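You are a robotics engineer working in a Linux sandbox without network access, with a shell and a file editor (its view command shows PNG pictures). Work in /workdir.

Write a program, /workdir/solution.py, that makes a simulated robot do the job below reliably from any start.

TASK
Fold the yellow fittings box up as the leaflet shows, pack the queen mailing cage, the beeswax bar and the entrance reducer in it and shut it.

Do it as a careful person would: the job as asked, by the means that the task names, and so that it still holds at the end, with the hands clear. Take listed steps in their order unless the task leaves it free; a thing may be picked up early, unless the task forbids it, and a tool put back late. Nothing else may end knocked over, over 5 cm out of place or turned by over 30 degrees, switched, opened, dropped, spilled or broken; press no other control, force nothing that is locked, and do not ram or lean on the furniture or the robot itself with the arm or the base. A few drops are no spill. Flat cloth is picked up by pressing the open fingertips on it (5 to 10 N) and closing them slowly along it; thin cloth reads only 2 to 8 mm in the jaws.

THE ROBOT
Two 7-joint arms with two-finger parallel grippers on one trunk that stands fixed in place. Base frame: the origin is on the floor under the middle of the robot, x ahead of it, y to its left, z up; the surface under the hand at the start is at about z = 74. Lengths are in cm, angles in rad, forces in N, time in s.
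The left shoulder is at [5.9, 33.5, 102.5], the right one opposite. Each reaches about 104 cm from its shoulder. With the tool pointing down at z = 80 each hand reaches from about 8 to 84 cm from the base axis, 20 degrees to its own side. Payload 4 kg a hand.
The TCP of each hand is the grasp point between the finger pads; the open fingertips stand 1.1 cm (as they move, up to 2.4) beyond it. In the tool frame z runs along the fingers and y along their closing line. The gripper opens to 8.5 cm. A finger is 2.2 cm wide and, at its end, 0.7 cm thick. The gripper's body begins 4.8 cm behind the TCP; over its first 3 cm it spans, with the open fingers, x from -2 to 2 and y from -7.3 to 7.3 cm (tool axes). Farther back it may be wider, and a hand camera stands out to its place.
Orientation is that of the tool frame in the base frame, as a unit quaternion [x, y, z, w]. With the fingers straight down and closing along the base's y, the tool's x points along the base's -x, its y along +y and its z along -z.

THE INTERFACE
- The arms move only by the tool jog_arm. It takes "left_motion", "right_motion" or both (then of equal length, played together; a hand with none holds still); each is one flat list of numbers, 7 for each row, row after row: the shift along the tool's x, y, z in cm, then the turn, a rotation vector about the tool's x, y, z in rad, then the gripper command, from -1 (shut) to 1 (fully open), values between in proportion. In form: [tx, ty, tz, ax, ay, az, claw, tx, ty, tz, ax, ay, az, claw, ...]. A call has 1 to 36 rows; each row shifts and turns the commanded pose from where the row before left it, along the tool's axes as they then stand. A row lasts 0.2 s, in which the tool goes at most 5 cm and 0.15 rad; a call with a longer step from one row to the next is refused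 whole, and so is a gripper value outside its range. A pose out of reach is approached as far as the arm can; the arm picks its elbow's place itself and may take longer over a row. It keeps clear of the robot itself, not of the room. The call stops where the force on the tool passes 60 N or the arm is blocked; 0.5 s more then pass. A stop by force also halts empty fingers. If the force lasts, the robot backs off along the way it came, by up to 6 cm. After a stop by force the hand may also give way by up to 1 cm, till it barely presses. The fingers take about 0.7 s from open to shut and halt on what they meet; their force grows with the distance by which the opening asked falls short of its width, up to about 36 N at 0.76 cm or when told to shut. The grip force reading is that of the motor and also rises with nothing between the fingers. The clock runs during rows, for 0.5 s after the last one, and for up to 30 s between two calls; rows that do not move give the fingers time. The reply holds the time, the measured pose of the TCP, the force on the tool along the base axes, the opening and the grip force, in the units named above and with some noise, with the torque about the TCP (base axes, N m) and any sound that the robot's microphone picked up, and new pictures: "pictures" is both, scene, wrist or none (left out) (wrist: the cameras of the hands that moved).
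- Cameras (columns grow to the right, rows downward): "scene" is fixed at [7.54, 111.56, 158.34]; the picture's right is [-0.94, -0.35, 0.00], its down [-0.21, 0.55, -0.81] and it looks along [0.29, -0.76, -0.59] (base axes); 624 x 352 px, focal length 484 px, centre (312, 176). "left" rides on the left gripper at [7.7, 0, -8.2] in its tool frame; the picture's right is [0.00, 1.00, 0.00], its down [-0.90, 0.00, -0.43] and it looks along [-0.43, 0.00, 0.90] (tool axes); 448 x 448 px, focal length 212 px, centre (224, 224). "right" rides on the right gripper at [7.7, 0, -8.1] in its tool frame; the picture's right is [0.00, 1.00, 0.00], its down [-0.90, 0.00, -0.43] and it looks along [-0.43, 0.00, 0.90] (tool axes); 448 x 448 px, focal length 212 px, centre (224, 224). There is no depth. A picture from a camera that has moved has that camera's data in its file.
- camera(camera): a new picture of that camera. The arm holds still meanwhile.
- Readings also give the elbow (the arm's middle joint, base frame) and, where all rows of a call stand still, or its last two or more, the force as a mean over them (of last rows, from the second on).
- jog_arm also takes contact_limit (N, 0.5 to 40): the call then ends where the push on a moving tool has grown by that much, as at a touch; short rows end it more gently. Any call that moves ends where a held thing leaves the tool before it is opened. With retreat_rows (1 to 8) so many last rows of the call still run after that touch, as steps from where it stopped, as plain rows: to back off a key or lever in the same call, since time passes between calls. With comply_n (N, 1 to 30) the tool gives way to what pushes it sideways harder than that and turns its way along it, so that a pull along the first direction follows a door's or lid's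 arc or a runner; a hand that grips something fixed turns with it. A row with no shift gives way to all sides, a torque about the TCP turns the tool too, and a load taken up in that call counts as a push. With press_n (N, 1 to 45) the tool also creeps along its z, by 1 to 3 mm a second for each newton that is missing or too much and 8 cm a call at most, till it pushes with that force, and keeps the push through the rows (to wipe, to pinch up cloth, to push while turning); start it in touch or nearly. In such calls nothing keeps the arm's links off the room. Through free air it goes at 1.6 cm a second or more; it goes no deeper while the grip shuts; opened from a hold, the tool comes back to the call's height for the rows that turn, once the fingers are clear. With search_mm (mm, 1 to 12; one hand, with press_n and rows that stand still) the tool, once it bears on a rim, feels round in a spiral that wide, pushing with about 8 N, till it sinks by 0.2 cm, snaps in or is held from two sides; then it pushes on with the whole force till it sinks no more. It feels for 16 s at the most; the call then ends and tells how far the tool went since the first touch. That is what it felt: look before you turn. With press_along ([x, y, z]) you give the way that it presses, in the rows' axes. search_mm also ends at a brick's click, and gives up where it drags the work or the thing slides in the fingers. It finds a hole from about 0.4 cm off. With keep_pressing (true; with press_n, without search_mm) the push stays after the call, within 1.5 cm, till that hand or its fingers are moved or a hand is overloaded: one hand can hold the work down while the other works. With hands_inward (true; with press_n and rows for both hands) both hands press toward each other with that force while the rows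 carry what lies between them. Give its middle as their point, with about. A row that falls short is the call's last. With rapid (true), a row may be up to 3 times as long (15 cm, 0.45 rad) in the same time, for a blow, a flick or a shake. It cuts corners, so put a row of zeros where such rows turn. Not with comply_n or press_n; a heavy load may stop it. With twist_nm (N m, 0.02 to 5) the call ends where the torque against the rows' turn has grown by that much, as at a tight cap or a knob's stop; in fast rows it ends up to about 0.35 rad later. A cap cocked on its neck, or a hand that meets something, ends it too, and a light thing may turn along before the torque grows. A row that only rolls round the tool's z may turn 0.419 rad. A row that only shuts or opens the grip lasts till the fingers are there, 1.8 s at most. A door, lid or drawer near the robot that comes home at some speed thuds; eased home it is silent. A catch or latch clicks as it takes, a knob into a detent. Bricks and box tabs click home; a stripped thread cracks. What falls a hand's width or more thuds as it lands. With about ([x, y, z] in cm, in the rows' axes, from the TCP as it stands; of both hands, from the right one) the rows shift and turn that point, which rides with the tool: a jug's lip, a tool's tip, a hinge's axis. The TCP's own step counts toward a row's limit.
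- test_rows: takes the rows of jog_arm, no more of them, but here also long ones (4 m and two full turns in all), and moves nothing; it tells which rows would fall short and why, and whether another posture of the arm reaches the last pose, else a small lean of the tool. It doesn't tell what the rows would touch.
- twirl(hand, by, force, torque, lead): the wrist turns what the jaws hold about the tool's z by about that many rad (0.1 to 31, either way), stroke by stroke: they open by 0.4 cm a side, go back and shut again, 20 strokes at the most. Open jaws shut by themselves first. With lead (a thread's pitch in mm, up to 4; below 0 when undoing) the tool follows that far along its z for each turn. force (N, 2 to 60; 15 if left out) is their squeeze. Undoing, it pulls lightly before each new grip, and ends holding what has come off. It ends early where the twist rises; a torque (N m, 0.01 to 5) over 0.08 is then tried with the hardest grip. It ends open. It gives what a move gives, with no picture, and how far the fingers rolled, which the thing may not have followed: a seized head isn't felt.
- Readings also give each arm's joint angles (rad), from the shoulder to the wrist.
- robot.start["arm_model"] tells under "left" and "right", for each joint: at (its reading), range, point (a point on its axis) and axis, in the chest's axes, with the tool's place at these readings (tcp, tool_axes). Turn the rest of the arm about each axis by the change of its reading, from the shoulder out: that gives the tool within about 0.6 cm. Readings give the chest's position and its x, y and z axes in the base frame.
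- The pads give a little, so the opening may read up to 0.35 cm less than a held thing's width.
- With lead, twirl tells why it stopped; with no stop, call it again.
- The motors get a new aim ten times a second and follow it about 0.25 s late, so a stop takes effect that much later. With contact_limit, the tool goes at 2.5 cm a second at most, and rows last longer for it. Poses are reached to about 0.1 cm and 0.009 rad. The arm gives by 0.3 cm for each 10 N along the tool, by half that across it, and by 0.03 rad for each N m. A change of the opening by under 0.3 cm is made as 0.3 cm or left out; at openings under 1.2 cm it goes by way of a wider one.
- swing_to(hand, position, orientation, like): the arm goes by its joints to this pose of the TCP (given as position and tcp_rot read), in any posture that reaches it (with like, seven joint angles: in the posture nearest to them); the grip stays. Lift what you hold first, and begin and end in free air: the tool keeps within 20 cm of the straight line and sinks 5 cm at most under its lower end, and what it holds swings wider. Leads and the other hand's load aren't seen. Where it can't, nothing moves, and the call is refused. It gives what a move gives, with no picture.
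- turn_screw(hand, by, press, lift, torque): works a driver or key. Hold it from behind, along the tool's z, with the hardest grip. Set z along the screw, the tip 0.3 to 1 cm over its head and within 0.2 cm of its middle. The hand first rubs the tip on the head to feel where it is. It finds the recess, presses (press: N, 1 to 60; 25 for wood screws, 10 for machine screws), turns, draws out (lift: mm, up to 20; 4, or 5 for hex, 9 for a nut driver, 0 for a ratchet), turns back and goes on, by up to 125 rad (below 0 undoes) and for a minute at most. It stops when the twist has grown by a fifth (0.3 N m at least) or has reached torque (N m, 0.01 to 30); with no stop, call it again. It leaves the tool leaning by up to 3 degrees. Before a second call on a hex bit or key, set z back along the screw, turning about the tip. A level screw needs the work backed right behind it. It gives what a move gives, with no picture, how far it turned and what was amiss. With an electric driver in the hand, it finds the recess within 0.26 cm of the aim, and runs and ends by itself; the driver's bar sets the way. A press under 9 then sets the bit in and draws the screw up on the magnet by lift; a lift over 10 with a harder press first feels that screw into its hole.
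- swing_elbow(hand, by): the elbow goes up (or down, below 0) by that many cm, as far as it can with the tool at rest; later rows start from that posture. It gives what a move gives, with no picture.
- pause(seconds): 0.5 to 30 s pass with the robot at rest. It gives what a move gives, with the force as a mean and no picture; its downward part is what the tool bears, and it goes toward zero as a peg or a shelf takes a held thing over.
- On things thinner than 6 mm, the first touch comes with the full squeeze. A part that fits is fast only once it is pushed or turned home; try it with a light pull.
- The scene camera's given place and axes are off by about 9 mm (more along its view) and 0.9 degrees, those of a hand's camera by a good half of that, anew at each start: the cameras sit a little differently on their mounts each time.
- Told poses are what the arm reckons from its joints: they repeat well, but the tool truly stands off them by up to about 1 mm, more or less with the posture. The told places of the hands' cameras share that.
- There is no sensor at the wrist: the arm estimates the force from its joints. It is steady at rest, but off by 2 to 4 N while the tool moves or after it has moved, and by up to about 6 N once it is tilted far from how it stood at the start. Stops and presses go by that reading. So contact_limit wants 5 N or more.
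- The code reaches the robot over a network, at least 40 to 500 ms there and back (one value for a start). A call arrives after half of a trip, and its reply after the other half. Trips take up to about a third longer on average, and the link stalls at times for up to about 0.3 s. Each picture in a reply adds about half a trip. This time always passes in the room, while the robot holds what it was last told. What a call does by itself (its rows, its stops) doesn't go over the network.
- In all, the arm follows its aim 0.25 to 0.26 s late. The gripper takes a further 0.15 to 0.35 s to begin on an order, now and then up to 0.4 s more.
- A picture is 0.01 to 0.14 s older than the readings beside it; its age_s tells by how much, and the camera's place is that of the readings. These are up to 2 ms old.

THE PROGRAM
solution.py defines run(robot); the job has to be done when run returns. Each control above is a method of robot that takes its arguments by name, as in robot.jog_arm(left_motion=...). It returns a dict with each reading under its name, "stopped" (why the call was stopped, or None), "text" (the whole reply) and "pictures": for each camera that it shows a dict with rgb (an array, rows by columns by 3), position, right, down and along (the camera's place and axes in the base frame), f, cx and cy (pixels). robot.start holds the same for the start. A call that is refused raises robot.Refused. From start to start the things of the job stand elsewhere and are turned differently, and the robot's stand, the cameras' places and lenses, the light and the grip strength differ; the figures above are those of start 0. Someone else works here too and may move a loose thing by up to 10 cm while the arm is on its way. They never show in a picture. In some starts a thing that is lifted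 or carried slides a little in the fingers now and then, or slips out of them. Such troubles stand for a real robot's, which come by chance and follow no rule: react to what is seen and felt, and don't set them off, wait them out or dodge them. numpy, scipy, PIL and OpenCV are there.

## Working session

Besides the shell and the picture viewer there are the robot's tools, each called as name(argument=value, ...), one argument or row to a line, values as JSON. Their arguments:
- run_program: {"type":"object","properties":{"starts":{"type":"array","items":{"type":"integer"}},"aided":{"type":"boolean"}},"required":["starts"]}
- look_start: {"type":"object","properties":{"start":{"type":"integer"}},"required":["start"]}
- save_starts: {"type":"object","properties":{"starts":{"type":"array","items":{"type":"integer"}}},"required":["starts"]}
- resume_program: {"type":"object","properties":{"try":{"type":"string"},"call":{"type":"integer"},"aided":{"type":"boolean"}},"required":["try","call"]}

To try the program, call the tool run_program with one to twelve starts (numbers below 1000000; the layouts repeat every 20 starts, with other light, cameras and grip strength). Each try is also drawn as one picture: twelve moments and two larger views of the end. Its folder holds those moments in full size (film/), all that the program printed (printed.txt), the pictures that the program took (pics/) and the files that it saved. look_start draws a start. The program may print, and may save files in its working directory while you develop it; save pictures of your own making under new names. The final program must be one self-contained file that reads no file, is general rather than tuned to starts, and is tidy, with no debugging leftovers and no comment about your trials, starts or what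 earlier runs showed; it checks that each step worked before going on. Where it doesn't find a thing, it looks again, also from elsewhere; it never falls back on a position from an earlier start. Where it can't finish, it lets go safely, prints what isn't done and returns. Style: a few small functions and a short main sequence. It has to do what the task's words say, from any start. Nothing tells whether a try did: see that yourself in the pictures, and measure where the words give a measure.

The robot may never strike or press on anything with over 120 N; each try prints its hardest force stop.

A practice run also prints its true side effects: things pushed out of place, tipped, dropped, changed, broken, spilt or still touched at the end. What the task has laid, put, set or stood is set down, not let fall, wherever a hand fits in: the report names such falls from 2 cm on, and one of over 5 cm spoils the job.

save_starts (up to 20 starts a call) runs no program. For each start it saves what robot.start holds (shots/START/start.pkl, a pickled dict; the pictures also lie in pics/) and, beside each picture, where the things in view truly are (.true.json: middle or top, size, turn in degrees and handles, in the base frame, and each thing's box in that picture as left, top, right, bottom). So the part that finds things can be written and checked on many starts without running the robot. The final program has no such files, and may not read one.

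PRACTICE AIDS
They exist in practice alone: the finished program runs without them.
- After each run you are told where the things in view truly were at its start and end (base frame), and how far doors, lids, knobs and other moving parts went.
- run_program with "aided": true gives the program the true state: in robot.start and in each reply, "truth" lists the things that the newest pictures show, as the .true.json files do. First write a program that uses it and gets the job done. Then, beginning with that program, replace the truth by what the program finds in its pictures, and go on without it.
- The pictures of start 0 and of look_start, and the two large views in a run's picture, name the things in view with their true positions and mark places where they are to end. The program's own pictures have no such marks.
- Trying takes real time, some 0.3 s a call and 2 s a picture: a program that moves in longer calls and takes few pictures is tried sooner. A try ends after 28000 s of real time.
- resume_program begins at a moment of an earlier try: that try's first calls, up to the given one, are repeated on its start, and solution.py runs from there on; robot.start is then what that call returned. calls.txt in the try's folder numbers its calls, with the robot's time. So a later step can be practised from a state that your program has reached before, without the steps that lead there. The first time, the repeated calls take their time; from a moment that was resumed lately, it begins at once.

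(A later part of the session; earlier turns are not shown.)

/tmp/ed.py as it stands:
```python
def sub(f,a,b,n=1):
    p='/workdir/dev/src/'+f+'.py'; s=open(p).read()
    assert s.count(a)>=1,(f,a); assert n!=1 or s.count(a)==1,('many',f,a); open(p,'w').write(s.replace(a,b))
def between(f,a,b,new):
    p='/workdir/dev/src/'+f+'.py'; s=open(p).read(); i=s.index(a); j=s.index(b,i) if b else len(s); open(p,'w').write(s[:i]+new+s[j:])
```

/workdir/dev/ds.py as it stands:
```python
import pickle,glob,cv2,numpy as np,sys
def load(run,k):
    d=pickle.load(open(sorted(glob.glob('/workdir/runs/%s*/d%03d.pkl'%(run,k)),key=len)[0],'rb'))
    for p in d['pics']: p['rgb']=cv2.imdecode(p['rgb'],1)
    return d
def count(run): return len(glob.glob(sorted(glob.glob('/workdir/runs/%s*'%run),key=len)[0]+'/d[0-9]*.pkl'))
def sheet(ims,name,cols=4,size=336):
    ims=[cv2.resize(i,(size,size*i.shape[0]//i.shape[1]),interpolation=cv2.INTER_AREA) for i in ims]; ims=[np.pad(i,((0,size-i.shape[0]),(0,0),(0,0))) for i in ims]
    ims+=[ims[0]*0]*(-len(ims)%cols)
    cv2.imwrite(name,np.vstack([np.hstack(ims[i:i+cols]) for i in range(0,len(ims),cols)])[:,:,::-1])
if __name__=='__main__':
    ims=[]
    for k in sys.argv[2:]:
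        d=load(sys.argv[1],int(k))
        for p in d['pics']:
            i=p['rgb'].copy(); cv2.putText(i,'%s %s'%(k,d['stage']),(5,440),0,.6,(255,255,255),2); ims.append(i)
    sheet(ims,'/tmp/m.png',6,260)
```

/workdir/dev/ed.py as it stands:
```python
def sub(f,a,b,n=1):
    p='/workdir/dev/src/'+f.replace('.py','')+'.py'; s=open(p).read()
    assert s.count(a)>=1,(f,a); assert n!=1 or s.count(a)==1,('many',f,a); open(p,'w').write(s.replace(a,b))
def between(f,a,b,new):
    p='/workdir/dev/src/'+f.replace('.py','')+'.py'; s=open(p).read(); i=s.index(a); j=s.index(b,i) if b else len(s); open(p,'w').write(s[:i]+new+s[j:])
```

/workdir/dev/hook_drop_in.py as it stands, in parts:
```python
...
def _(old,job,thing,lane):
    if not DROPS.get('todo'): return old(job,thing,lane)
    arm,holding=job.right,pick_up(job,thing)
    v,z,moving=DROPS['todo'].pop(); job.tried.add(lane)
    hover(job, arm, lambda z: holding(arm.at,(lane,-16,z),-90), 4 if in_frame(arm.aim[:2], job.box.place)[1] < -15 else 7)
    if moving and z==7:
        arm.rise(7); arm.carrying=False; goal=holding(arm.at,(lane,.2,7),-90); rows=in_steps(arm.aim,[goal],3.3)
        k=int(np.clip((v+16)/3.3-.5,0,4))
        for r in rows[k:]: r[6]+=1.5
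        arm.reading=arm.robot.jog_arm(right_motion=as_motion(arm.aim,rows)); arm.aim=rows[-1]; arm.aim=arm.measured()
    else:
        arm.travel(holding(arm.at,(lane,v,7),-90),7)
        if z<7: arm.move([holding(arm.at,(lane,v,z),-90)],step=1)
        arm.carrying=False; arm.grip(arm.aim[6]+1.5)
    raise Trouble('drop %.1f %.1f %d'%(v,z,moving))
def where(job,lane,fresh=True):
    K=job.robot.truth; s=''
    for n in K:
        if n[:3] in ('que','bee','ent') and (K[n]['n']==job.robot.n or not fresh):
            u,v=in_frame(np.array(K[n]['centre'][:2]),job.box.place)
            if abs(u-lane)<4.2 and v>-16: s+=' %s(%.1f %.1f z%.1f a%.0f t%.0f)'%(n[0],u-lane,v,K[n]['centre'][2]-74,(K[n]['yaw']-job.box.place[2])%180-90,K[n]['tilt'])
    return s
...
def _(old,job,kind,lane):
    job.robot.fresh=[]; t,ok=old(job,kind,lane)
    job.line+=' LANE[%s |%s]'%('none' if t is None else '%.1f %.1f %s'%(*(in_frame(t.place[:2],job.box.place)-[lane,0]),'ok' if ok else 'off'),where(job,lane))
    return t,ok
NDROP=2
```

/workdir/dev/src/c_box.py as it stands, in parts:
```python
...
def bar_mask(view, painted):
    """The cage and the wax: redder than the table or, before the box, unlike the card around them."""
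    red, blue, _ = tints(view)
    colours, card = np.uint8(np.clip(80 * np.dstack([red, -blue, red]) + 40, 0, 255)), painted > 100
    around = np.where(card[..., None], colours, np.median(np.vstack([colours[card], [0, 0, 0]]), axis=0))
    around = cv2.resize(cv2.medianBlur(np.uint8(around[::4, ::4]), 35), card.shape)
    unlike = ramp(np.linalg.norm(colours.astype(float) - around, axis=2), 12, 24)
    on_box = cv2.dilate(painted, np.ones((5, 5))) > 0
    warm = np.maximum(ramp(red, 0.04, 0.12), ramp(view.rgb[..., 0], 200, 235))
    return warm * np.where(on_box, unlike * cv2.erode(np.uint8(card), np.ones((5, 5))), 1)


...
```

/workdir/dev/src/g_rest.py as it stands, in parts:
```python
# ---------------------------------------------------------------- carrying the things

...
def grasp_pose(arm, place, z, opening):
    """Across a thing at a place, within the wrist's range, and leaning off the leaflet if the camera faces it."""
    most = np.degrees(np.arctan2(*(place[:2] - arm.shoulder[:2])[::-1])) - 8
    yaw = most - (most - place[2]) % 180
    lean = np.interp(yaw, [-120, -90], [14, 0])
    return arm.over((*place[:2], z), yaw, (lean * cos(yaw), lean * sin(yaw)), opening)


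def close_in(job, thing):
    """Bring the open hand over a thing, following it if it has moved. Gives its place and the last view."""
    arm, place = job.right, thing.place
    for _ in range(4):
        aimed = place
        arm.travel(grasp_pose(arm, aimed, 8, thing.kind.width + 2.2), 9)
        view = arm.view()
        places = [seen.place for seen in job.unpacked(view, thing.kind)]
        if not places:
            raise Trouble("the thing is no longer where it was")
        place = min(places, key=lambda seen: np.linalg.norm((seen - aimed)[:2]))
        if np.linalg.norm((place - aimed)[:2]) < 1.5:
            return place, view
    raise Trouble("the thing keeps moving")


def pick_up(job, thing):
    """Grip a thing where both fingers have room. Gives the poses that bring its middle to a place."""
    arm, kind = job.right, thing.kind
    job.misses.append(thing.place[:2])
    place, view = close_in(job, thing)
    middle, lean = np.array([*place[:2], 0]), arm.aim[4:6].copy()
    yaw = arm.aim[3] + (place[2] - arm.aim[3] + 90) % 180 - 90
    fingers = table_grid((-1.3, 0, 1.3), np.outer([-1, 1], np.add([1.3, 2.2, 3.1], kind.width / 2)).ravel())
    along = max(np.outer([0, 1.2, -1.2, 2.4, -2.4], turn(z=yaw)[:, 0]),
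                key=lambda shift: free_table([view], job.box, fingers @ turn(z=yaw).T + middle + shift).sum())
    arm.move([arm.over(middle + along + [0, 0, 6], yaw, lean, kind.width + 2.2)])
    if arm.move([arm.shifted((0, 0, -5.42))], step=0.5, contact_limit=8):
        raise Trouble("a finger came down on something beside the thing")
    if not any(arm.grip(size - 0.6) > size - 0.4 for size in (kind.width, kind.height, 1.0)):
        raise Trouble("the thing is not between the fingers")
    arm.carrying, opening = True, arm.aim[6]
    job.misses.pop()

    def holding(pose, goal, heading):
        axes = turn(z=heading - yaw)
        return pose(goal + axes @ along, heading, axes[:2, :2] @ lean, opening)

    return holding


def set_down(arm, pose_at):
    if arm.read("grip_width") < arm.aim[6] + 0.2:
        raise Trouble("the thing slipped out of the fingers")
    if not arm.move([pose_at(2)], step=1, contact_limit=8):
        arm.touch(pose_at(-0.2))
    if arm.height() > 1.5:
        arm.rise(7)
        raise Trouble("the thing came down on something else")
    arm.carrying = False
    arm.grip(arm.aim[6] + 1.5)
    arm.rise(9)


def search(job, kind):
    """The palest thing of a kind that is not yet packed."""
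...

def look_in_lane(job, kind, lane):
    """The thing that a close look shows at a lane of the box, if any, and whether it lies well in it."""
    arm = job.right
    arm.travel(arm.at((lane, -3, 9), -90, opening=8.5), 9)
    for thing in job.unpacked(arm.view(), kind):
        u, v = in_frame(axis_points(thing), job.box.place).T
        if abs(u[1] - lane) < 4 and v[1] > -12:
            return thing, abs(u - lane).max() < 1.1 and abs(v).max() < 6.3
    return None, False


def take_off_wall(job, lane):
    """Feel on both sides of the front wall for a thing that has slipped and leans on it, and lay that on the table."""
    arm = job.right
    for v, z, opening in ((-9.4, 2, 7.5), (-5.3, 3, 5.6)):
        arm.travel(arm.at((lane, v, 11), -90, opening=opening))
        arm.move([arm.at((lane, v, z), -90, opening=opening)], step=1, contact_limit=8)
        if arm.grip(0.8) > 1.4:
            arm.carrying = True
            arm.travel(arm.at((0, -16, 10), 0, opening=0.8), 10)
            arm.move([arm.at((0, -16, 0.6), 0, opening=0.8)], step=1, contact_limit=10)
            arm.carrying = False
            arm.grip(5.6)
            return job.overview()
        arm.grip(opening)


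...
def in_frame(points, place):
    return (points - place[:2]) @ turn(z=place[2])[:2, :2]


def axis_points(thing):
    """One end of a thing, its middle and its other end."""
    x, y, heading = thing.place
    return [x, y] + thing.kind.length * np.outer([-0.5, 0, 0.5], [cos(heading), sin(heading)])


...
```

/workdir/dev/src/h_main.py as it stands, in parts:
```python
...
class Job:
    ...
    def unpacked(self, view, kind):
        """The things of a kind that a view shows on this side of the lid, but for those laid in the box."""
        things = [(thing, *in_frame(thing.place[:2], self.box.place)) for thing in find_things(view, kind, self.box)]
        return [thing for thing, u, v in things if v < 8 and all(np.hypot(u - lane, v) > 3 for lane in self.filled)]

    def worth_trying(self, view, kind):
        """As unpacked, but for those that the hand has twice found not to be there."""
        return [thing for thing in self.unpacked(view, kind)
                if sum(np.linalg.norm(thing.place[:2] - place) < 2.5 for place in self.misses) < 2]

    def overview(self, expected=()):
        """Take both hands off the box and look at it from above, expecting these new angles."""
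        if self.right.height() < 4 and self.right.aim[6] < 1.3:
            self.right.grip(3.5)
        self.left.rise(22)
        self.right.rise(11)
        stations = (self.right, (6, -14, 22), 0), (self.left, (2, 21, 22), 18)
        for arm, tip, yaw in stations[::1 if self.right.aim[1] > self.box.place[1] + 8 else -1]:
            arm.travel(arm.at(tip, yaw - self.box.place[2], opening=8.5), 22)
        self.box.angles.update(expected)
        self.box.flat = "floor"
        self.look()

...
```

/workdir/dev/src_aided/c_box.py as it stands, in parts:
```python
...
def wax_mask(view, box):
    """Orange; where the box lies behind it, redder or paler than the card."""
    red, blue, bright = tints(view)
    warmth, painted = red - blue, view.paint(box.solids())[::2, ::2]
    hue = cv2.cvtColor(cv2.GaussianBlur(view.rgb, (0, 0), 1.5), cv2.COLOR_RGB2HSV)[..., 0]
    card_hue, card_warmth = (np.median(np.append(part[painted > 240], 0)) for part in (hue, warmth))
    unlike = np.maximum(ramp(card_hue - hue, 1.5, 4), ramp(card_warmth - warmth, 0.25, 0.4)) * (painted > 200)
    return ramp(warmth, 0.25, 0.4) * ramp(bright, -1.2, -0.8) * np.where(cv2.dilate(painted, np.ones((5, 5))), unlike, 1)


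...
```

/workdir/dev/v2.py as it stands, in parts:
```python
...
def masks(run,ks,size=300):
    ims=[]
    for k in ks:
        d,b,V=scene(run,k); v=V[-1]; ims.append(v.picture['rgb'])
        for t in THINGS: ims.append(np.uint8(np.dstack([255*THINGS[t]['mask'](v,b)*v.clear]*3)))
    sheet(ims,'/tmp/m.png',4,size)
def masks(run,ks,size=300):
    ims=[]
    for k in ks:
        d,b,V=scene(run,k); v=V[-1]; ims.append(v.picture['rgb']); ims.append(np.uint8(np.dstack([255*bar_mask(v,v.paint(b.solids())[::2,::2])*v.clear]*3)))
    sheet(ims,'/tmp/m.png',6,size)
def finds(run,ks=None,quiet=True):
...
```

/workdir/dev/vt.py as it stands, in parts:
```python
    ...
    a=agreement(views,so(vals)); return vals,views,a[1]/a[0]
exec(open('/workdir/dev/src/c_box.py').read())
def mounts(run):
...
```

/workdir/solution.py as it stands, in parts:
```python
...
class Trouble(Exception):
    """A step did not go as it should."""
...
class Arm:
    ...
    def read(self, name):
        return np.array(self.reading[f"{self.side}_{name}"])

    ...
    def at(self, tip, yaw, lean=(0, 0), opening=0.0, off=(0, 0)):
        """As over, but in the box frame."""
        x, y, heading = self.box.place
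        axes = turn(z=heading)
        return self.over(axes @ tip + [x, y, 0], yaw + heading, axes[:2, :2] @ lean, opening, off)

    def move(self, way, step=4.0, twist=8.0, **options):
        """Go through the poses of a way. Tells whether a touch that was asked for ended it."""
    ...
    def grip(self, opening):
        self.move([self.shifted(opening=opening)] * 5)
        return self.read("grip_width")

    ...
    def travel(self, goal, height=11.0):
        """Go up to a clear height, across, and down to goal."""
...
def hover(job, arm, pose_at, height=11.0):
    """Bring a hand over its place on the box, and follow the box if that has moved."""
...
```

```bash
cd /workdir; cat > /tmp/e.py <<'EOF'
exec(open('/workdir/dev/ed.py').read())
sub('c_box.py','painted > 100','painted > 200')
between('g_rest.py','def close_in','def pick_up','''def close_in(job, thing, opening):
    """Bring the open hand over a thing, following it if it has moved. Gives its place and the last view."""
    arm, place = job.right, thing.place
    for _ in range(4):
        aimed = place
        arm.travel(grasp_pose(arm, aimed, 8, opening), 9)
        view = arm.view()
        places = [seen.place for seen in job.unpacked(view, thing.kind)]
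        if not places:
            raise Trouble("the thing is no longer where it was")
        place = min(places, key=lambda seen: np.linalg.norm((seen - aimed)[:2]))
        if np.linalg.norm((place - aimed)[:2]) < 1.5:
            return place, view
    raise Trouble("the thing keeps moving")


''')
sub('g_rest.py','''    place, view = close_in(job, thing)
''','''    wide = kind.width + (1.3 if np.abs(in_frame(thing.place[:2], job.box.place)).max() < 7 else 2.2)
    place, view = close_in(job, thing, wide)
''')
sub('g_rest.py','yaw, lean, kind.width + 2.2)])','yaw, lean, wide)])')
sub('g_rest.py','''    if not arm.move([pose_at(2)], step=1, contact_limit=8):''','''    if not arm.move([pose_at(2.4), pose_at(1.6)], step=1, contact_limit=8):''')
between('g_rest.py','def take_off_wall','# ------','''def take_off_wall(job, u):
    """Feel on both sides of the front wall for a thing that has slipped and leans on it, and lay that on the table."""
    arm = job.right
    for v, z, opening in ((-9.4, 2, 7.5), (-5.3, 3, 5.6)):
        arm.travel(arm.at((u, v, 11), -90, opening=opening))
        arm.move([arm.at((u, v, z), -90, opening=opening)], step=1, contact_limit=8)
        if arm.grip(0.8) > 1.4:
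            arm.carrying = True
            arm.travel(arm.at((0, -16, 10), 0, opening=0.8), 10)
            arm.move([arm.at((0, -16, 0.6), 0, opening=0.8)], step=1, contact_limit=10)
            arm.carrying = False
            arm.grip(5.6)
            return job.overview()
        arm.grip(opening)


def lay_in_lane(job, thing, lane):
    """Bring a thing down where the fingers have room to grip it again, and only then near to a side wall."""
    arm, holding = job.right, pick_up(job, thing)
    job.tried.add(lane)

    def pose_at(z, v=0.2):
        return holding(arm.at, (np.interp(z, [1.6, 2.4], [lane, lane / 2]), v, z), -90)

    hover(job, arm, lambda z: pose_at(z, -16), 4 if in_frame(arm.aim[:2], job.box.place)[1] < -15 else 7)
    arm.travel(pose_at(7), 7)
    set_down(arm, pose_at)


def pack(job, kind, lane):
    """Lay a thing lengthwise in its lane of the box. One that has fallen in is laid anew, if it can be gripped."""
    thing, packed = None, False
    if lane in job.tried:
        take_off_wall(job, lane / 2)
        thing, packed = look_in_lane(job, kind, lane)
    if not (packed and job.missed(thing)):
        lay_in_lane(job, thing or search(job, kind), lane)
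        _, packed = look_in_lane(job, kind, lane)
    if packed:
        job.filled.append(lane)
    return packed


''')
between('h_main.py','    def worth_trying','    def overview','''    def missed(self, thing):
        """How often the hand has failed to grip a thing where it is now seen."""
        return sum(np.linalg.norm(thing.place[:2] - place) < 2.5 for place in self.misses)

    def worth_trying(self, view, kind):
        return [thing for thing in self.unpacked(view, kind) if self.missed(thing) < 2]

''')
sub('g_rest.py','if abs(u[1] - lane) < 4 and v[1] > -12:','if abs(u[1] - lane / 2) < 4 and v[1] > -12:')
EOF
python3 /tmp/e.py; for f in dev/hook_drop.py dev/hook_drop_in.py; do sed -i 's/arm.at,(lane,/arm.at,(lane\/2,/g; s/abs(u-lane)<4.2/abs(u-lane*.7)<4.2/' $f; done;  dev/mk3 "'pack the queen'" None None runs/062_start212/state_539.pk && cat dev/hook_drop_in.py >> solution.py
```

```text
(no output)
```

resume_program(
  try="062_start212",
  call=539,
  aided=true,
)

```text
start 212: the program ran to its end; ended at 1676 s after 290 calls; force stops 0; side effects: queen mailing cage was let fall 4 cm into its place; picture: runs/071_start212/film.png
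truly, at the start (base frame, cm): yellow fittings box middle [37.6, 18.3, 74.1], turned 23.0 degrees; queen mailing cage middle [27.5, -2.7, 75.0], turned -174.0 degrees; yellow fittings box inside top [37.5, 18.5, 74.3], turned 23.0 degrees; beeswax bar middle [44.5, -7.2, 74.9], turned 97.0 degrees; entrance reducer middle [55.9, 1.3, 74.9], turned -113.0 degrees; fittings box leaflet middle [68.3, 35.0, 87.3], turned -74.0 degrees; yellow fittings box right back ear middle [43.9, 31.8, 74.1], turned to 0.0 degrees (shut 90.0, open 0.0); yellow fittings box right lid wing middle [39.2, 40.6, 74.1], turned to 0.0 degrees (shut 90.0, open 0.0); yellow fittings box inner wall middle [43.6, 4.0, 74.1], turned to 0.0 degrees (shut 90.0, open 0.0); yellow fittings box wall top middle [42.5, 6.5, 74.1], turned to -0.0 degrees (shut 90.0, open 0.0); yellow fittings box right side middle [47.8, 22.6, 74.1], turned to 0.0 degrees (shut 90.0, open 0.0); yellow fittings box front wall middle [41.5, 9.0, 74.1], turned to -0.0 degrees (shut 90.0, open 0.0); yellow fittings box right front ear middle [51.7, 13.1, 74.1], turned to -0.0 degrees (shut 90.0, open 0.0); yellow fittings box back wall middle [33.7, 27.6, 74.1], turned to -0.0 degrees (shut 90.0, open 0.0); yellow fittings box lid middle [30.0, 36.4, 74.1], turned to 0.0 degrees (shut 90.0, open 0.0); yellow fittings box left front ear middle [31.4, 4.6, 74.1], turned to -0.0 degrees (shut 90.0, open 0.0)
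truly, at the end (base frame, cm): yellow fittings box inside top [36.9, 20.0, 74.3], turned -1.0 degrees; yellow fittings box wall top middle [36.9, 12.5, 79.0], turned to 80.8 degrees (shut 90.0, open 0.0); yellow fittings box front wall middle [36.9, 12.2, 76.6], turned to 89.5 degrees (shut 90.0, open 0.0); yellow fittings box inner wall middle [36.9, 12.9, 76.7], turned to 98.3 degrees (shut 90.0, open 0.0); yellow fittings box lid flap middle [36.9, 13.3, 76.8], turned to 86.3 degrees (shut 90.0, open 0.0); yellow fittings box lid middle [36.9, 20.6, 78.9], turned to 93.3 degrees (shut 90.0, open 0.0); yellow fittings box back wall middle [37.0, 27.6, 76.6], turned to 87.4 degrees (shut 90.0, open 0.0); yellow fittings box right lid wing middle [45.2, 20.2, 77.0], turned to 88.8 degrees (shut 90.0, open 0.0); yellow fittings box right side middle [45.6, 19.8, 76.6], turned to 89.3 degrees (shut 90.0, open 0.0); yellow fittings box left lid wing middle [28.7, 20.4, 77.0], turned to 88.7 degrees (shut 90.0, open 0.0); yellow fittings box left side middle [28.3, 19.9, 76.6], turned to 89.3 degrees (shut 90.0, open 0.0); fittings box leaflet middle [68.3, 35.0, 87.3], turned -74.0 degrees
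truly, parts that move: yellow fittings box right back ear turns from 90 (shut) to 0 (open) degrees: 0 at the start, 0 to 90.1 on the way, 89.6 at the end; yellow fittings box right lid wing turns from 90 (shut) to 0 (open) degrees: 0 at the start, 0 to 89.7 on the way, 88.8 at the end; yellow fittings box inner wall turns from 90 (shut) to 0 (open) degrees: 0 at the start, 0 to 98.3 on the way, 98.3 at the end; yellow fittings box wall top turns from 90 (shut) to 0 (open) degrees: -0 at the start, -0 to 80.8 on the way, 80.8 at the end; yellow fittings box right side turns from 90 (shut) to 0 (open) degrees: 0 at the start, 0 to 89.3 on the way, 89.3 at the end; yellow fittings box front wall turns from 90 (shut) to 0 (open) degrees: -0 at the start, -0 to 90.5 on the way, 89.5 at the end; yellow fittings box right front ear turns from 90 (shut) to 0 (open) degrees: -0 at the start, -0 to 89.6 on the way, 89.6 at the end; yellow fittings box back wall turns from 90 (shut) to 0 (open) degrees: -0 at the start, -0 to 90.5 on the way, 87.4 at the end
pack: drop -0.8 7.0 0
pack: drop -2.1 7.0 0
pack: drop 0.2 3.8 0
pack: drop 0.2 3.4 0
pack: the thing is no longer where it was
pack: drop 0.2 3.7 0
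```

```bash
cd /workdir; cat runs/071*/log.txt; grep -n "pick_up\|set_down" runs/071*/moves.txt | cut -c1-80
```

```text
0 pack the queen mailing: 1:q0.2b0.4 2:q0.3b0.2 => TROUBLE
  !! pack: drop -0.8 7.0 0
26 pack the queen mailing: WALL[ q(0.4 -1.0 z1.3 a2 t0)] 5:q0.2 LANE[2.7 -1.2 off | q(2.7 -1.0 z1.3 a2 t0)] 6:q0.3 => TROUBLE
  !! pack: drop -2.1 7.0 0
62 pack the queen mailing: WALL[ q(0.0 -2.1 z1.3 a0 t0)] 9:q0.6 LANE[2.4 -1.5 off | q(2.3 -2.1 z1.3 a0 t0)] 10:q0.7 12:q0.2 LANE[-0.1 -0.5 ok | q(-0.1 -0.3 z1.3 a0 t0)]
94 pack the beeswax bar: 13:b0.4 14:b0.4 => TROUBLE
  !! pack: drop 0.2 3.8 0
121 pack the beeswax bar: WALL[ b(0.1 -0.2 z1.2 a1 t0)] 17:q0.3b0.3 LANE[-2.0 -0.0 off | b(-2.2 -0.2 z1.2 a1 t0)] 18:q0.4b0.4 => TROUBLE
  !! pack: drop 0.2 3.4 0
158 pack the beeswax bar: WALL[ b(0.1 -0.3 z1.2 a-1 t0)] 21:q0.3b0.3 LANE[-2.1 -0.0 off | b(-2.2 -0.3 z1.2 a-1 t0)] 22:q0.2 => TROUBLE
  !! pack: the thing is no longer where it was
185 pack the beeswax bar: WALL[ b(0.1 -0.3 z1.2 a-1 t0)] 24:q0.3b0.3 LANE[-2.1 -0.1 off | b(-2.2 -0.3 z1.2 a-1 t0)] 25:q0.3b0.5 27:q0.2b0.3 LANE[0.4 0.0 ok | b(0.2 -0.2 z1.2 a-0 t0)]
216 pack the entrance redu: 28:e0.4 29:e0.3 => TROUBLE
  !! pack: drop 0.2 3.7 0
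245 pack the entrance redu: WALL[ e(0.0 -0.3 z1.2 a-1 t0)] 32:e0.1 LANE[0.1 -0.4 ok | e(0.0 -0.3 z1.2 a-1 t0)]
259 shut the lid: BW=23,LID=12/10(34 q0.59) BW=86/87,LID=94/93(35 q0.93) NW=83/89(35 q0.93) FW=67/89(35 q0.93) ELBOW -8
DONE
t 1675 rms [0.03 0.13 0.11]
4:6 pick_up r tip [ 24.35 -34.16   6.01] F [-1.  0. -0.] w 5.48  [36.71, -24.89,
5:7 pick_up r tip [ 24.34 -34.16   0.57] F [ 1.  1. -0.] w 5.48  [38.71, -24.41,
34:44 pick_up r tip [-2.26 -1.48  5.97] F [ 1.  1. -0.] w 4.64  [27.5, -7.9, 128
35:45 pick_up r tip [-2.23 -1.47  0.56] F [ 1.  1. -2.] w 4.64  [28.5, -6.3, 126
63:81 pick_up r tip [-2.5  -1.69  6.02] F [-1.  3.  0.] w 4.64  [27.6, -8.52, 12
64:82 pick_up r tip [-2.47 -1.76  0.58] F [-0.  0.  0.] w 4.64  [28.6, -6.82, 12
69:89 set_down r tip [-4.73 -0.09  1.54] F [ 2.  1. -1.] w 3.19  [26.9, -6.0, 12
79:103 pick_up r tip [ 26.89 -23.98   6.06] F [-0.  0. -0.] w 5.48  [38.91, -19.
80:104 pick_up r tip [ 26.89 -23.97   0.58] F [1. 1. 1.] w 5.48  [40.33, -18.9, 
108:139 pick_up r tip [ 2.49 -0.19  6.12] F [2. 2. 0.] w 4.56  [30.3, -7.81, 125
109:140 pick_up r tip [ 2.48 -0.2   0.61] F [-0.  1.  0.] w 4.56  [31.49, -6.73,
158:203 pick_up r tip [ 2.44 -0.16  5.96] F [ 1.  1. -0.] w 4.64  [29.61, -7.31,
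159:204 pick_up r tip [ 2.45 -0.15  0.65] F [ 1.  3. -0.] w 4.64  [30.38, -5.99,
164:211 set_down r tip [ 4.51 -0.06  1.64] F [2. 2. 0.] w 3.32  [31.02, -6.5, 12
174:225 pick_up r tip [ -0.63 -37.91   6.05] F [1. 1. 1.] w 4.12  [23.29, -27.8,
175:226 pick_up r tip [ -0.54 -37.9    0.63] F [ 1.  2. -0.] w 4.12  [27.89, -24
```

```bash
cd /workdir; sed -n '62,76p;176,192p' runs/071*/moves.txt | cut -c1-80; python3 -c "
exec(open('dev/v2.py').read())
finds('071_start212',[17,18,21,22,24,25],False); masks('071_start212',[18,22,25],260)"
```

```text
79 travel r tip [-2.43 -1.69  7.98] F [1. 0. 1.] w 4.64  [27.2, -8.98, 129.77] [
81 pick_up r tip [-2.5  -1.69  6.02] F [-1.  3.  0.] w 4.64  [27.6, -8.52, 128.9
82 pick_up r tip [-2.47 -1.76  0.58] F [-0.  0.  0.] w 4.64  [28.6, -6.82, 126.4
83 grip r tip [-2.47 -1.76  0.43] F [-0.  0. -0.] w 3.19  [28.6, -6.82, 126.4] [
84 rise r tip [-2.57 -1.79  7.05] F [ 1.  0. -2.] w 3.19  [27.3, -8.82, 129.49] 
85 travel r tip [ -2.44 -16.19   7.11] F [-1.  1.  0.] w 3.19  [26.69, -18.41, 1
88 travel r tip [-2.38 -0.02  7.02] F [ 0.  2. -1.] w 3.19  [27.08, -7.8, 128.79
89 set_down r tip [-4.73 -0.09  1.54] F [ 2.  1. -1.] w 3.19  [26.9, -6.0, 126.9
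90 touch r tip [-4.67  0.01  0.61] F [ 1. -1. -0.] w 3.19 touch [27.11, -5.61, 1
91 grip r tip [-4.67  0.02  0.71] F [ 1. -0.  0.] w 4.20  [27.11, -5.61, 126.5] 
92 rise r tip [-4.64 -0.08  9.1 ] F [1. 3. 1.] w 4.20  [25.7, -8.29, 130.3] [0.9
93 travel r tip [-4.79 -3.23  8.92] F [-0.  1.  1.] w 8.48  [25.98, -9.6, 131.2]
95 rise r tip [-4.76 -3.17 17.04] F [-0.  0. -0.] w 8.48  [24.4, -11.8, 133.9] [
96 travel r tip [  7.04 -28.    17.02] F [-1.  0. -1.] w 8.48  [30.21, -32.89, 1
98 travel r tip [  6.97 -28.05  17.02] F [ 2. -0.  1.] w 8.48  [23.7, -25.5, 139
227 grip r tip [ -0.56 -37.91   0.47] F [ 1.  2. -0.] w 1.91  [27.89, -24.9, 137
228 rise r tip [ -0.53 -37.91   4.05] F [ 1.  4. -0.] w 1.91  [24.78, -26.8, 139
229 travel r tip [ -0.22 -16.29   3.92] F [1. 0. 1.] w 1.91  [19.31, -9.2, 134.6
232 rise r tip [ -0.62 -16.26   7.05] F [ 1.  1. -1.] w 1.91  [18.4, -10.7, 136.
233 travel r tip [-0.24 -0.07  6.87] F [-0.  1.  0.] w 1.91  [18.99, -2.1, 127.9
234 _ r tip [-0.17 -0.02  3.72] F [ 2. -1.  0.] w 1.91  [19.2, -1.12, 126.6] [1.
235 grip r tip [-0.15 -0.03  3.78] F [ 1. -1. -0.] w 2.79  [19.3, -1.2, 126.6] [
236 let_go l tip [ 1.77 21.2  21.92] F [-0. -1.  1.] w 8.53  [11.48, 39.5, 143.7
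237 grip r tip [-0.15 -0.03  3.9 ] F [ 1. -1. -0.] w 4.28  [19.3, -1.2, 126.6] [
238 let_go r tip [-0.12 -0.05 11.96] F [1. 3. 0.] w 4.28  [18.49, -3.49, 129.71]
239 travel l tip [ 1.98 21.02 22.02] F [-1.  0.  1.] w 8.53  [11.59, 39.72, 143.
240 rise r tip [-0.2  -0.12 21.97] F [ 2.  2. -2.] w 4.28  [17.81, -5.48, 132.0]
241 travel r tip [  5.81 -14.19  22.02] F [ 1. -0.  0.] w 8.53  [22.4, -16.49, 1
243 travel r tip [  5.79 -14.3   21.98] F [1. 1. 0.] w 8.53  [26.53, -19.92, 136
246 travel r tip [-0.22 -9.73 11.03] F [1. 1. 2.] w 7.52  [22.22, -11.49, 134.79
248 travel r tip [-0.12 -9.68 11.05] F [0. 1. 0.] w 7.52  [27.2, -14.7, 133.9] [
249 take_off_wall r tip [-0.18 -9.61  1.94] F [1. 2. 2.] w 7.52  [29.6, -11.37, 
start212 17  q(0.3 2.00+0.79 s0.98 w0.09) b(0.3 1.91+0.91 s0.90 w0.97) ?47,15-(9.7 1.32+0.31 s0.27)
start212 18  q(0.4 1.85+0.73 s1.00 w0.09) ?43,23-(5.0 1.52+0.80 s0.24) b(0.4 1.45+0.62 s0.82 w1.26)
start212 21  q(0.3 2.00+0.79 s0.97 w0.09) b(0.3 1.91+0.91 s0.89 w0.97) ?20,10-(15.6 1.15+0.30 s0.31)
start212 22  q(0.2 1.87+0.81 s1.00 w0.09) ?43,22-(4.5 1.59+0.64 s0.10) b-(1.4 1.53+0.58 s0.61) MISS b
start212 24  q(0.3 2.00+0.77 s0.95 w0.10) b(0.3 1.92+0.91 s0.87 w0.98) ?20,11-(15.1 1.25+0.30 s0.27)
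start212 25  q(0.3 1.82+0.81 s1.00 w0.09) ?43,23-(5.2 1.52+0.76 s0.23) b(0.5 1.56+0.66 s0.85 w1.24)
```

View /tmp/m.png

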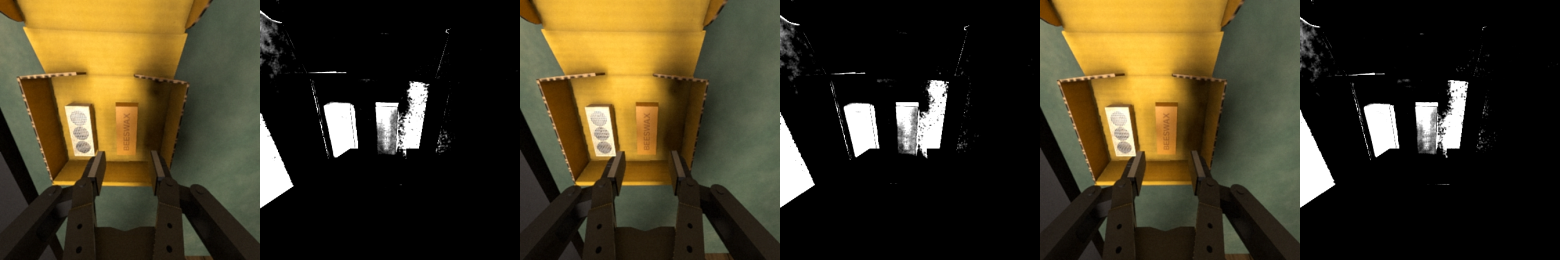

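```bash
cd /workdir; cat > /tmp/e.py <<'EOF'
exec(open('/workdir/dev/ed.py').read())
between('g_rest.py','def look_in_lane','def take_off_wall','''def off_lane(job, thing, lane):
    """How far a thing's ends stick out of its lane of the box."""
    return np.max(np.abs(in_frame(axis_points(thing), job.box.place) - [lane, 0]) - [1.1, 6.3])


def look_in_lane(job, kind, lane):
    """The thing that a close look shows at a lane, if any."""
    job.right.travel(job.right.at((lane, -3, 9), -90, opening=8.5), 9)
    things = [thing for thing in job.unpacked(job.right.view(), kind) if off_lane(job, thing, lane) < 6]
    return min(things, key=lambda thing: off_lane(job, thing, lane), default=None)


''')
between('g_rest.py','def pack(','# ------','''def pack(job, kind, lane):
    """Lay a thing lengthwise in its lane of the box; if it has slipped before, it may be in the box already."""
    thing = None
    if lane in job.tried:
        take_off_wall(job, lane / 2)
        thing = look_in_lane(job, kind, lane)
    if not thing or off_lane(job, thing, lane) > 0:
        lay_in_lane(job, thing or search(job, kind), lane)
        thing = look_in_lane(job, kind, lane)
    if thing and off_lane(job, thing, lane) > 0:
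        return False
    job.filled.append(lane)
    return True


''')
between('h_main.py','    def missed','    def overview','''    def worth_trying(self, view, kind):
        """As unpacked, but for those that the hand has twice found not to be there."""
        return [thing for thing in self.unpacked(view, kind)
                if sum(np.linalg.norm(thing.place[:2] - place) < 2.5 for place in self.misses) < 2]

''')
s=open('/workdir/dev/hook_drop.py').read()
s=s.replace("t,ok=old(job,kind,lane)","t=old(job,kind,lane); ok=t and off_lane(job,t,lane)<=0").replace("return t,ok","return t")
open('/workdir/dev/hook_drop.py','w').write(s)
EOF
python3 /tmp/e.py; rm dev/hook_drop_in.py; dev/mk3 && cat dev/hook_drop.py >> solution.py; sed -i 's/^NDROP=2/NDROP=1/' solution.py; tail -3 solution.py
```

```text
    job.line+=' LANE[%s |%s]'%('none' if t is None else '%.1f %.1f %s'%(*(in_frame(t.place[:2],job.box.place)-[lane,0]),'ok' if ok else 'off'),where(job,lane))
    return t
NDROP=1
```

run_program(
  starts=[420,421,422,423,424,425,426,427,428,429],
  aided=true,
)

```text
start 420: the program ran to its end; ended at 1427 s after 692 calls; force stops 0; side effects: entrance reducer was let fall 4 cm into its place; picture: runs/072_start420/film.png
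truly, at the start (base frame, cm): yellow fittings box middle [41.7, 14.8, 74.1], turned 17.0 degrees; queen mailing cage middle [33.3, -14.4, 75.0], turned -122.0 degrees; yellow fittings box inside top [41.7, 15.0, 74.3], turned 17.0 degrees; beeswax bar middle [42.2, -12.7, 74.9], turned -73.0 degrees; entrance reducer middle [70.0, -4.1, 74.9], turned -130.0 degrees; yellow fittings box inner wall middle [46.2, 0.0, 74.1], turned to 0.0 degrees (shut 90.0, open 0.0); yellow fittings box right back ear middle [49.4, 27.6, 74.1], turned to 0.0 degrees (shut 90.0, open 0.0); yellow fittings box wall top middle [45.4, 2.6, 74.1], turned to -0.0 degrees (shut 90.0, open 0.0); yellow fittings box right side middle [52.3, 18.0, 74.1], turned to 0.0 degrees (shut 90.0, open 0.0); yellow fittings box back wall middle [38.8, 24.5, 74.1], turned to -0.0 degrees (shut 90.0, open 0.0); yellow fittings box front wall middle [44.6, 5.2, 74.1], turned to -0.0 degrees (shut 90.0, open 0.0); yellow fittings box right lid wing middle [45.6, 36.8, 74.1], turned to 0.0 degrees (shut 90.0, open 0.0); yellow fittings box lid middle [36.1, 33.6, 74.1], turned to 0.0 degrees (shut 90.0, open 0.0); yellow fittings box right front ear middle [55.3, 8.2, 74.1], turned to -0.0 degrees (shut 90.0, open 0.0); yellow fittings box left front ear middle [34.1, 1.9, 74.1], turned to -0.0 degrees (shut 90.0, open 0.0); yellow fittings box left back ear middle [28.3, 21.3, 74.1], turned to 0.0 degrees (shut 90.0, open 0.0)
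truly, at the end (base frame, cm): yellow fittings box inside top [44.1, 20.1, 74.3], turned -1.0 degrees; yellow fittings box wall top middle [44.0, 12.6, 79.0], turned to 89.8 degrees (shut 90.0, open 0.0); yellow fittings box front wall middle [44.0, 12.3, 76.6], turned to 89.4 degrees (shut 90.0, open 0.0); yellow fittings box inner wall middle [44.0, 13.0, 76.6], turned to 89.4 degrees (shut 90.0, open 0.0); yellow fittings box lid flap middle [44.0, 13.4, 76.6], turned to 85.3 degrees (shut 90.0, open 0.0); yellow fittings box back wall middle [44.2, 27.7, 76.6], turned to 87.5 degrees (shut 90.0, open 0.0); yellow fittings box lid middle [44.1, 20.7, 78.7], turned to 94.2 degrees (shut 90.0, open 0.0); yellow fittings box right lid wing middle [52.4, 20.3, 76.9], turned to 88.2 degrees (shut 90.0, open 0.0); yellow fittings box right side middle [52.8, 19.9, 76.6], turned to 89.5 degrees (shut 90.0, open 0.0); yellow fittings box left lid wing middle [35.9, 20.5, 76.9], turned to 88.1 degrees (shut 90.0, open 0.0); yellow fittings box left side middle [35.4, 20.0, 76.6], turned to 89.5 degrees (shut 90.0, open 0.0); fittings box leaflet middle [80.8, 27.5, 87.3], turned -94.0 degrees
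truly, parts that move: yellow fittings box inner wall turns from 90 (shut) to 0 (open) degrees: 0 at the start, 0 to 120.7 on the way, 89.4 at the end; yellow fittings box right back ear turns from 90 (shut) to 0 (open) degrees: 0 at the start, -74.2 to 90.1 on the way, 89.4 at the end; yellow fittings box wall top turns from 90 (shut) to 0 (open) degrees: -0 at the start, -0 to 92.7 on the way, 89.8 at the end; yellow fittings box right side turns from 90 (shut) to 0 (open) degrees: 0 at the start, 0 to 160 on the way, 89.5 at the end; yellow fittings box back wall turns from 90 (shut) to 0 (open) degrees: -0 at the start, -1.9 to 90.5 on the way, 87.5 at the end; yellow fittings box front wall turns from 90 (shut) to 0 (open) degrees: -0 at the start, -0 to 92.5 on the way, 89.4 at the end; yellow fittings box right lid wing turns from 90 (shut) to 0 (open) degrees: 0 at the start, 0 to 109.6 on the way, 88.2 at the end; yellow fittings box lid turns from 90 (shut) to 0 (open) degrees: 0 at the start, -0.7 to 94.2 on the way, 94.2 at the end
pack: stopped in row 5 (right hand): the held thing left the tool; the commanded pose is now the measured one
pack: drop -10.9 7.0 0
pack: stopped in row 1 (right hand): the held thing left the tool; the commanded pose is now the measured one
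pack: drop 0.2 5.5 0

start 421: the program ran to its end; ended at 1401 s after 689 calls; force stops 0; side effects: none; picture: runs/072_start421/film.png
truly, at the start (base frame, cm): yellow fittings box middle [37.9, 11.3, 74.1], turned 6.0 degrees; queen mailing cage middle [59.8, -7.0, 75.0], turned 42.0 degrees; yellow fittings box inside top [37.9, 11.5, 74.3], turned 6.0 degrees; beeswax bar middle [41.8, -13.8, 74.9], turned 21.0 degrees; entrance reducer middle [31.3, -18.1, 74.9], turned 116.0 degrees; yellow fittings box right back ear middle [47.8, 22.5, 74.1], turned to 0.0 degrees (shut 90.0, open 0.0); yellow fittings box right side middle [48.9, 12.6, 74.1], turned to 0.0 degrees (shut 90.0, open 0.0); fittings box leaflet middle [73.9, 23.1, 87.3], turned -101.0 degrees; yellow fittings box back wall middle [36.8, 21.4, 74.1], turned to -0.0 degrees (shut 90.0, open 0.0); yellow fittings box right lid wing middle [45.7, 32.3, 74.1], turned to 0.0 degrees (shut 90.0, open 0.0); yellow fittings box right front ear middle [50.0, 2.4, 74.1], turned to -0.0 degrees (shut 90.0, open 0.0); yellow fittings box lid middle [35.7, 30.9, 74.1], turned to 0.0 degrees (shut 90.0, open 0.0); yellow fittings box front wall middle [39.0, 1.3, 74.1], turned to -0.0 degrees (shut 90.0, open 0.0); yellow fittings box wall top middle [39.3, -1.4, 74.1], turned to -0.0 degrees (shut 90.0, open 0.0); yellow fittings box inner wall middle [39.6, -4.1, 74.1], turned to 0.0 degrees (shut 90.0, open 0.0); yellow fittings box left back ear middle [25.8, 20.1, 74.1], turned to 0.0 degrees (shut 90.0, open 0.0)
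truly, at the end (base frame, cm): yellow fittings box inside top [42.1, 20.3, 74.3], turned 0.0 degrees; yellow fittings box wall top middle [42.1, 12.8, 79.0], turned to 88.5 degrees (shut 90.0, open 0.0); yellow fittings box front wall middle [42.1, 12.5, 76.6], turned to 89.4 degrees (shut 90.0, open 0.0); yellow fittings box lid flap middle [42.1, 13.6, 76.5], turned to 85.2 degrees (shut 90.0, open 0.0); yellow fittings box lid middle [42.1, 20.9, 78.7], turned to 94.4 degrees (shut 90.0, open 0.0); yellow fittings box back wall middle [42.1, 27.9, 76.6], turned to 87.5 degrees (shut 90.0, open 0.0); yellow fittings box right lid wing middle [50.3, 20.6, 76.9], turned to 88.3 degrees (shut 90.0, open 0.0); yellow fittings box right side middle [50.8, 20.1, 76.6], turned to 89.5 degrees (shut 90.0, open 0.0); yellow fittings box left lid wing middle [33.8, 20.6, 76.9], turned to 88.4 degrees (shut 90.0, open 0.0); yellow fittings box left side middle [33.4, 20.2, 76.6], turned to 89.5 degrees (shut 90.0, open 0.0); fittings box leaflet middle [73.9, 23.1, 87.3], turned -101.0 degrees; follower board middle [49.0, 78.5, 81.7], turned -90.0 degrees; slotted separator middle [44.0, 78.5, 78.7], turned -90.0 degrees; wedge middle [31.7, 79.0, 79.1], turned -90.0 degrees; board rack middle [46.5, 78.5, 76.1], turned -90.0 degrees
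truly, parts that move: yellow fittings box right back ear turns from 90 (shut) to 0 (open) degrees: 0 at the start, -74.4 to 90.1 on the way, 89.5 at the end; yellow fittings box right side turns from 90 (shut) to 0 (open) degrees: 0 at the start, 0 to 160 on the way, 89.5 at the end; yellow fittings box back wall turns from 90 (shut) to 0 (open) degrees: -0 at the start, -1.5 to 90.5 on the way, 87.5 at the end; yellow fittings box right lid wing turns from 90 (shut) to 0 (open) degrees: 0 at the start, 0 to 108.7 on the way, 88.3 at the end; yellow fittings box right front ear turns from 90 (shut) to 0 (open) degrees: -0 at the start, -74.5 to 107.1 on the way, 89.6 at the end; yellow fittings box lid turns from 90 (shut) to 0 (open) degrees: 0 at the start, -0.5 to 94.4 on the way, 94.4 at the end; yellow fittings box front wall turns from 90 (shut) to 0 (open) degrees: -0 at the start, -0 to 92.5 on the way, 89.4 at the end; yellow fittings box wall top turns from 90 (shut) to 0 (open) degrees: -0 at the start, -0 to 90.1 on the way, 88.5 at the end
pack: drop -9.6 7.0 0
pack: drop -10.3 7.0 0
pack: drop -4.4 7.0 1

start 422: the program ran to its end; ended at 706 s after 361 calls; force stops 0; side effects: none; picture: runs/072_start422/film.png
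truly, at the start (base frame, cm): yellow fittings box middle [47.1, 25.6, 74.1], turned -9.0 degrees; queen mailing cage middle [42.2, -8.5, 75.0], turned 167.0 degrees; yellow fittings box inside top [47.1, 25.7, 74.3], turned -9.0 degrees; beeswax bar middle [42.8, 0.0, 74.9], turned 92.0 degrees; entrance reducer middle [63.9, -2.1, 74.9], turned -123.0 degrees; yellow fittings box back wall middle [48.7, 35.5, 74.1], turned to -0.0 degrees (shut 90.0, open 0.0); yellow fittings box right back ear middle [59.6, 33.7, 74.1], turned to 0.0 degrees (shut 90.0, open 0.0); yellow fittings box lid middle [50.3, 44.9, 74.1], turned to 0.0 degrees (shut 90.0, open 0.0); yellow fittings box right lid wing middle [60.2, 43.6, 74.1], turned to 0.0 degrees (shut 90.0, open 0.0); yellow fittings box right side middle [58.0, 23.8, 74.1], turned to 0.0 degrees (shut 90.0, open 0.0); yellow fittings box left back ear middle [37.8, 37.2, 74.1], turned to 0.0 degrees (shut 90.0, open 0.0); yellow fittings box left lid wing middle [40.4, 46.8, 74.1], turned to 0.0 degrees (shut 90.0, open 0.0); yellow fittings box lid flap middle [51.7, 53.9, 74.1], turned to 0.0 degrees (shut 90.0, open 0.0); yellow fittings box left side middle [36.2, 27.3, 74.1], turned to 0.0 degrees (shut 90.0, open 0.0); fittings box leaflet middle [80.0, 40.5, 87.3], turned -74.0 degrees; yellow fittings box inner wall middle [44.6, 10.2, 74.1], turned to 0.0 degrees (shut 90.0, open 0.0)
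truly, at the end (base frame, cm): yellow fittings box middle [38.3, 20.7, 74.1], turned -2.0 degrees; queen mailing cage middle [42.2, -8.5, 75.0], turned 167.0 degrees; yellow fittings box inside top [38.3, 20.9, 74.3], turned -2.0 degrees; beeswax bar middle [55.9, -13.1, 74.9], turned 170.0 degrees; yellow fittings box back wall middle [38.7, 30.8, 74.2], turned to 0.1 degrees (shut 90.0, open 0.0); yellow fittings box lid middle [39.0, 40.3, 74.2], turned to -0.1 degrees (shut 90.0, open 0.0); yellow fittings box left back ear middle [28.2, 30.6, 76.4], turned to -35.3 degrees (shut 90.0, open 0.0); yellow fittings box right back ear middle [49.1, 29.9, 76.3], turned to -33.2 degrees (shut 90.0, open 0.0); yellow fittings box inner wall middle [37.8, 6.0, 77.5], turned to 1.0 degrees (shut 90.0, open 0.0); yellow fittings box wall top middle [37.9, 8.3, 76.1], turned to 10.8 degrees (shut 90.0, open 0.0); yellow fittings box left lid wing middle [29.0, 41.0, 74.2], turned to 0.2 degrees (shut 90.0, open 0.0); yellow fittings box right lid wing middle [49.1, 40.3, 74.2], turned to 0.3 degrees (shut 90.0, open 0.0); yellow fittings box left side middle [29.4, 21.0, 76.6], turned to 83.4 degrees (shut 90.0, open 0.0); yellow fittings box right side middle [47.3, 20.4, 76.5], turned to 81.5 degrees (shut 90.0, open 0.0); yellow fittings box right front ear middle [44.2, 12.7, 77.0], turned to 80.4 degrees (shut 90.0, open 0.0); yellow fittings box front wall middle [38.0, 10.8, 75.0], turned to 21.3 degrees (shut 90.0, open 0.0)
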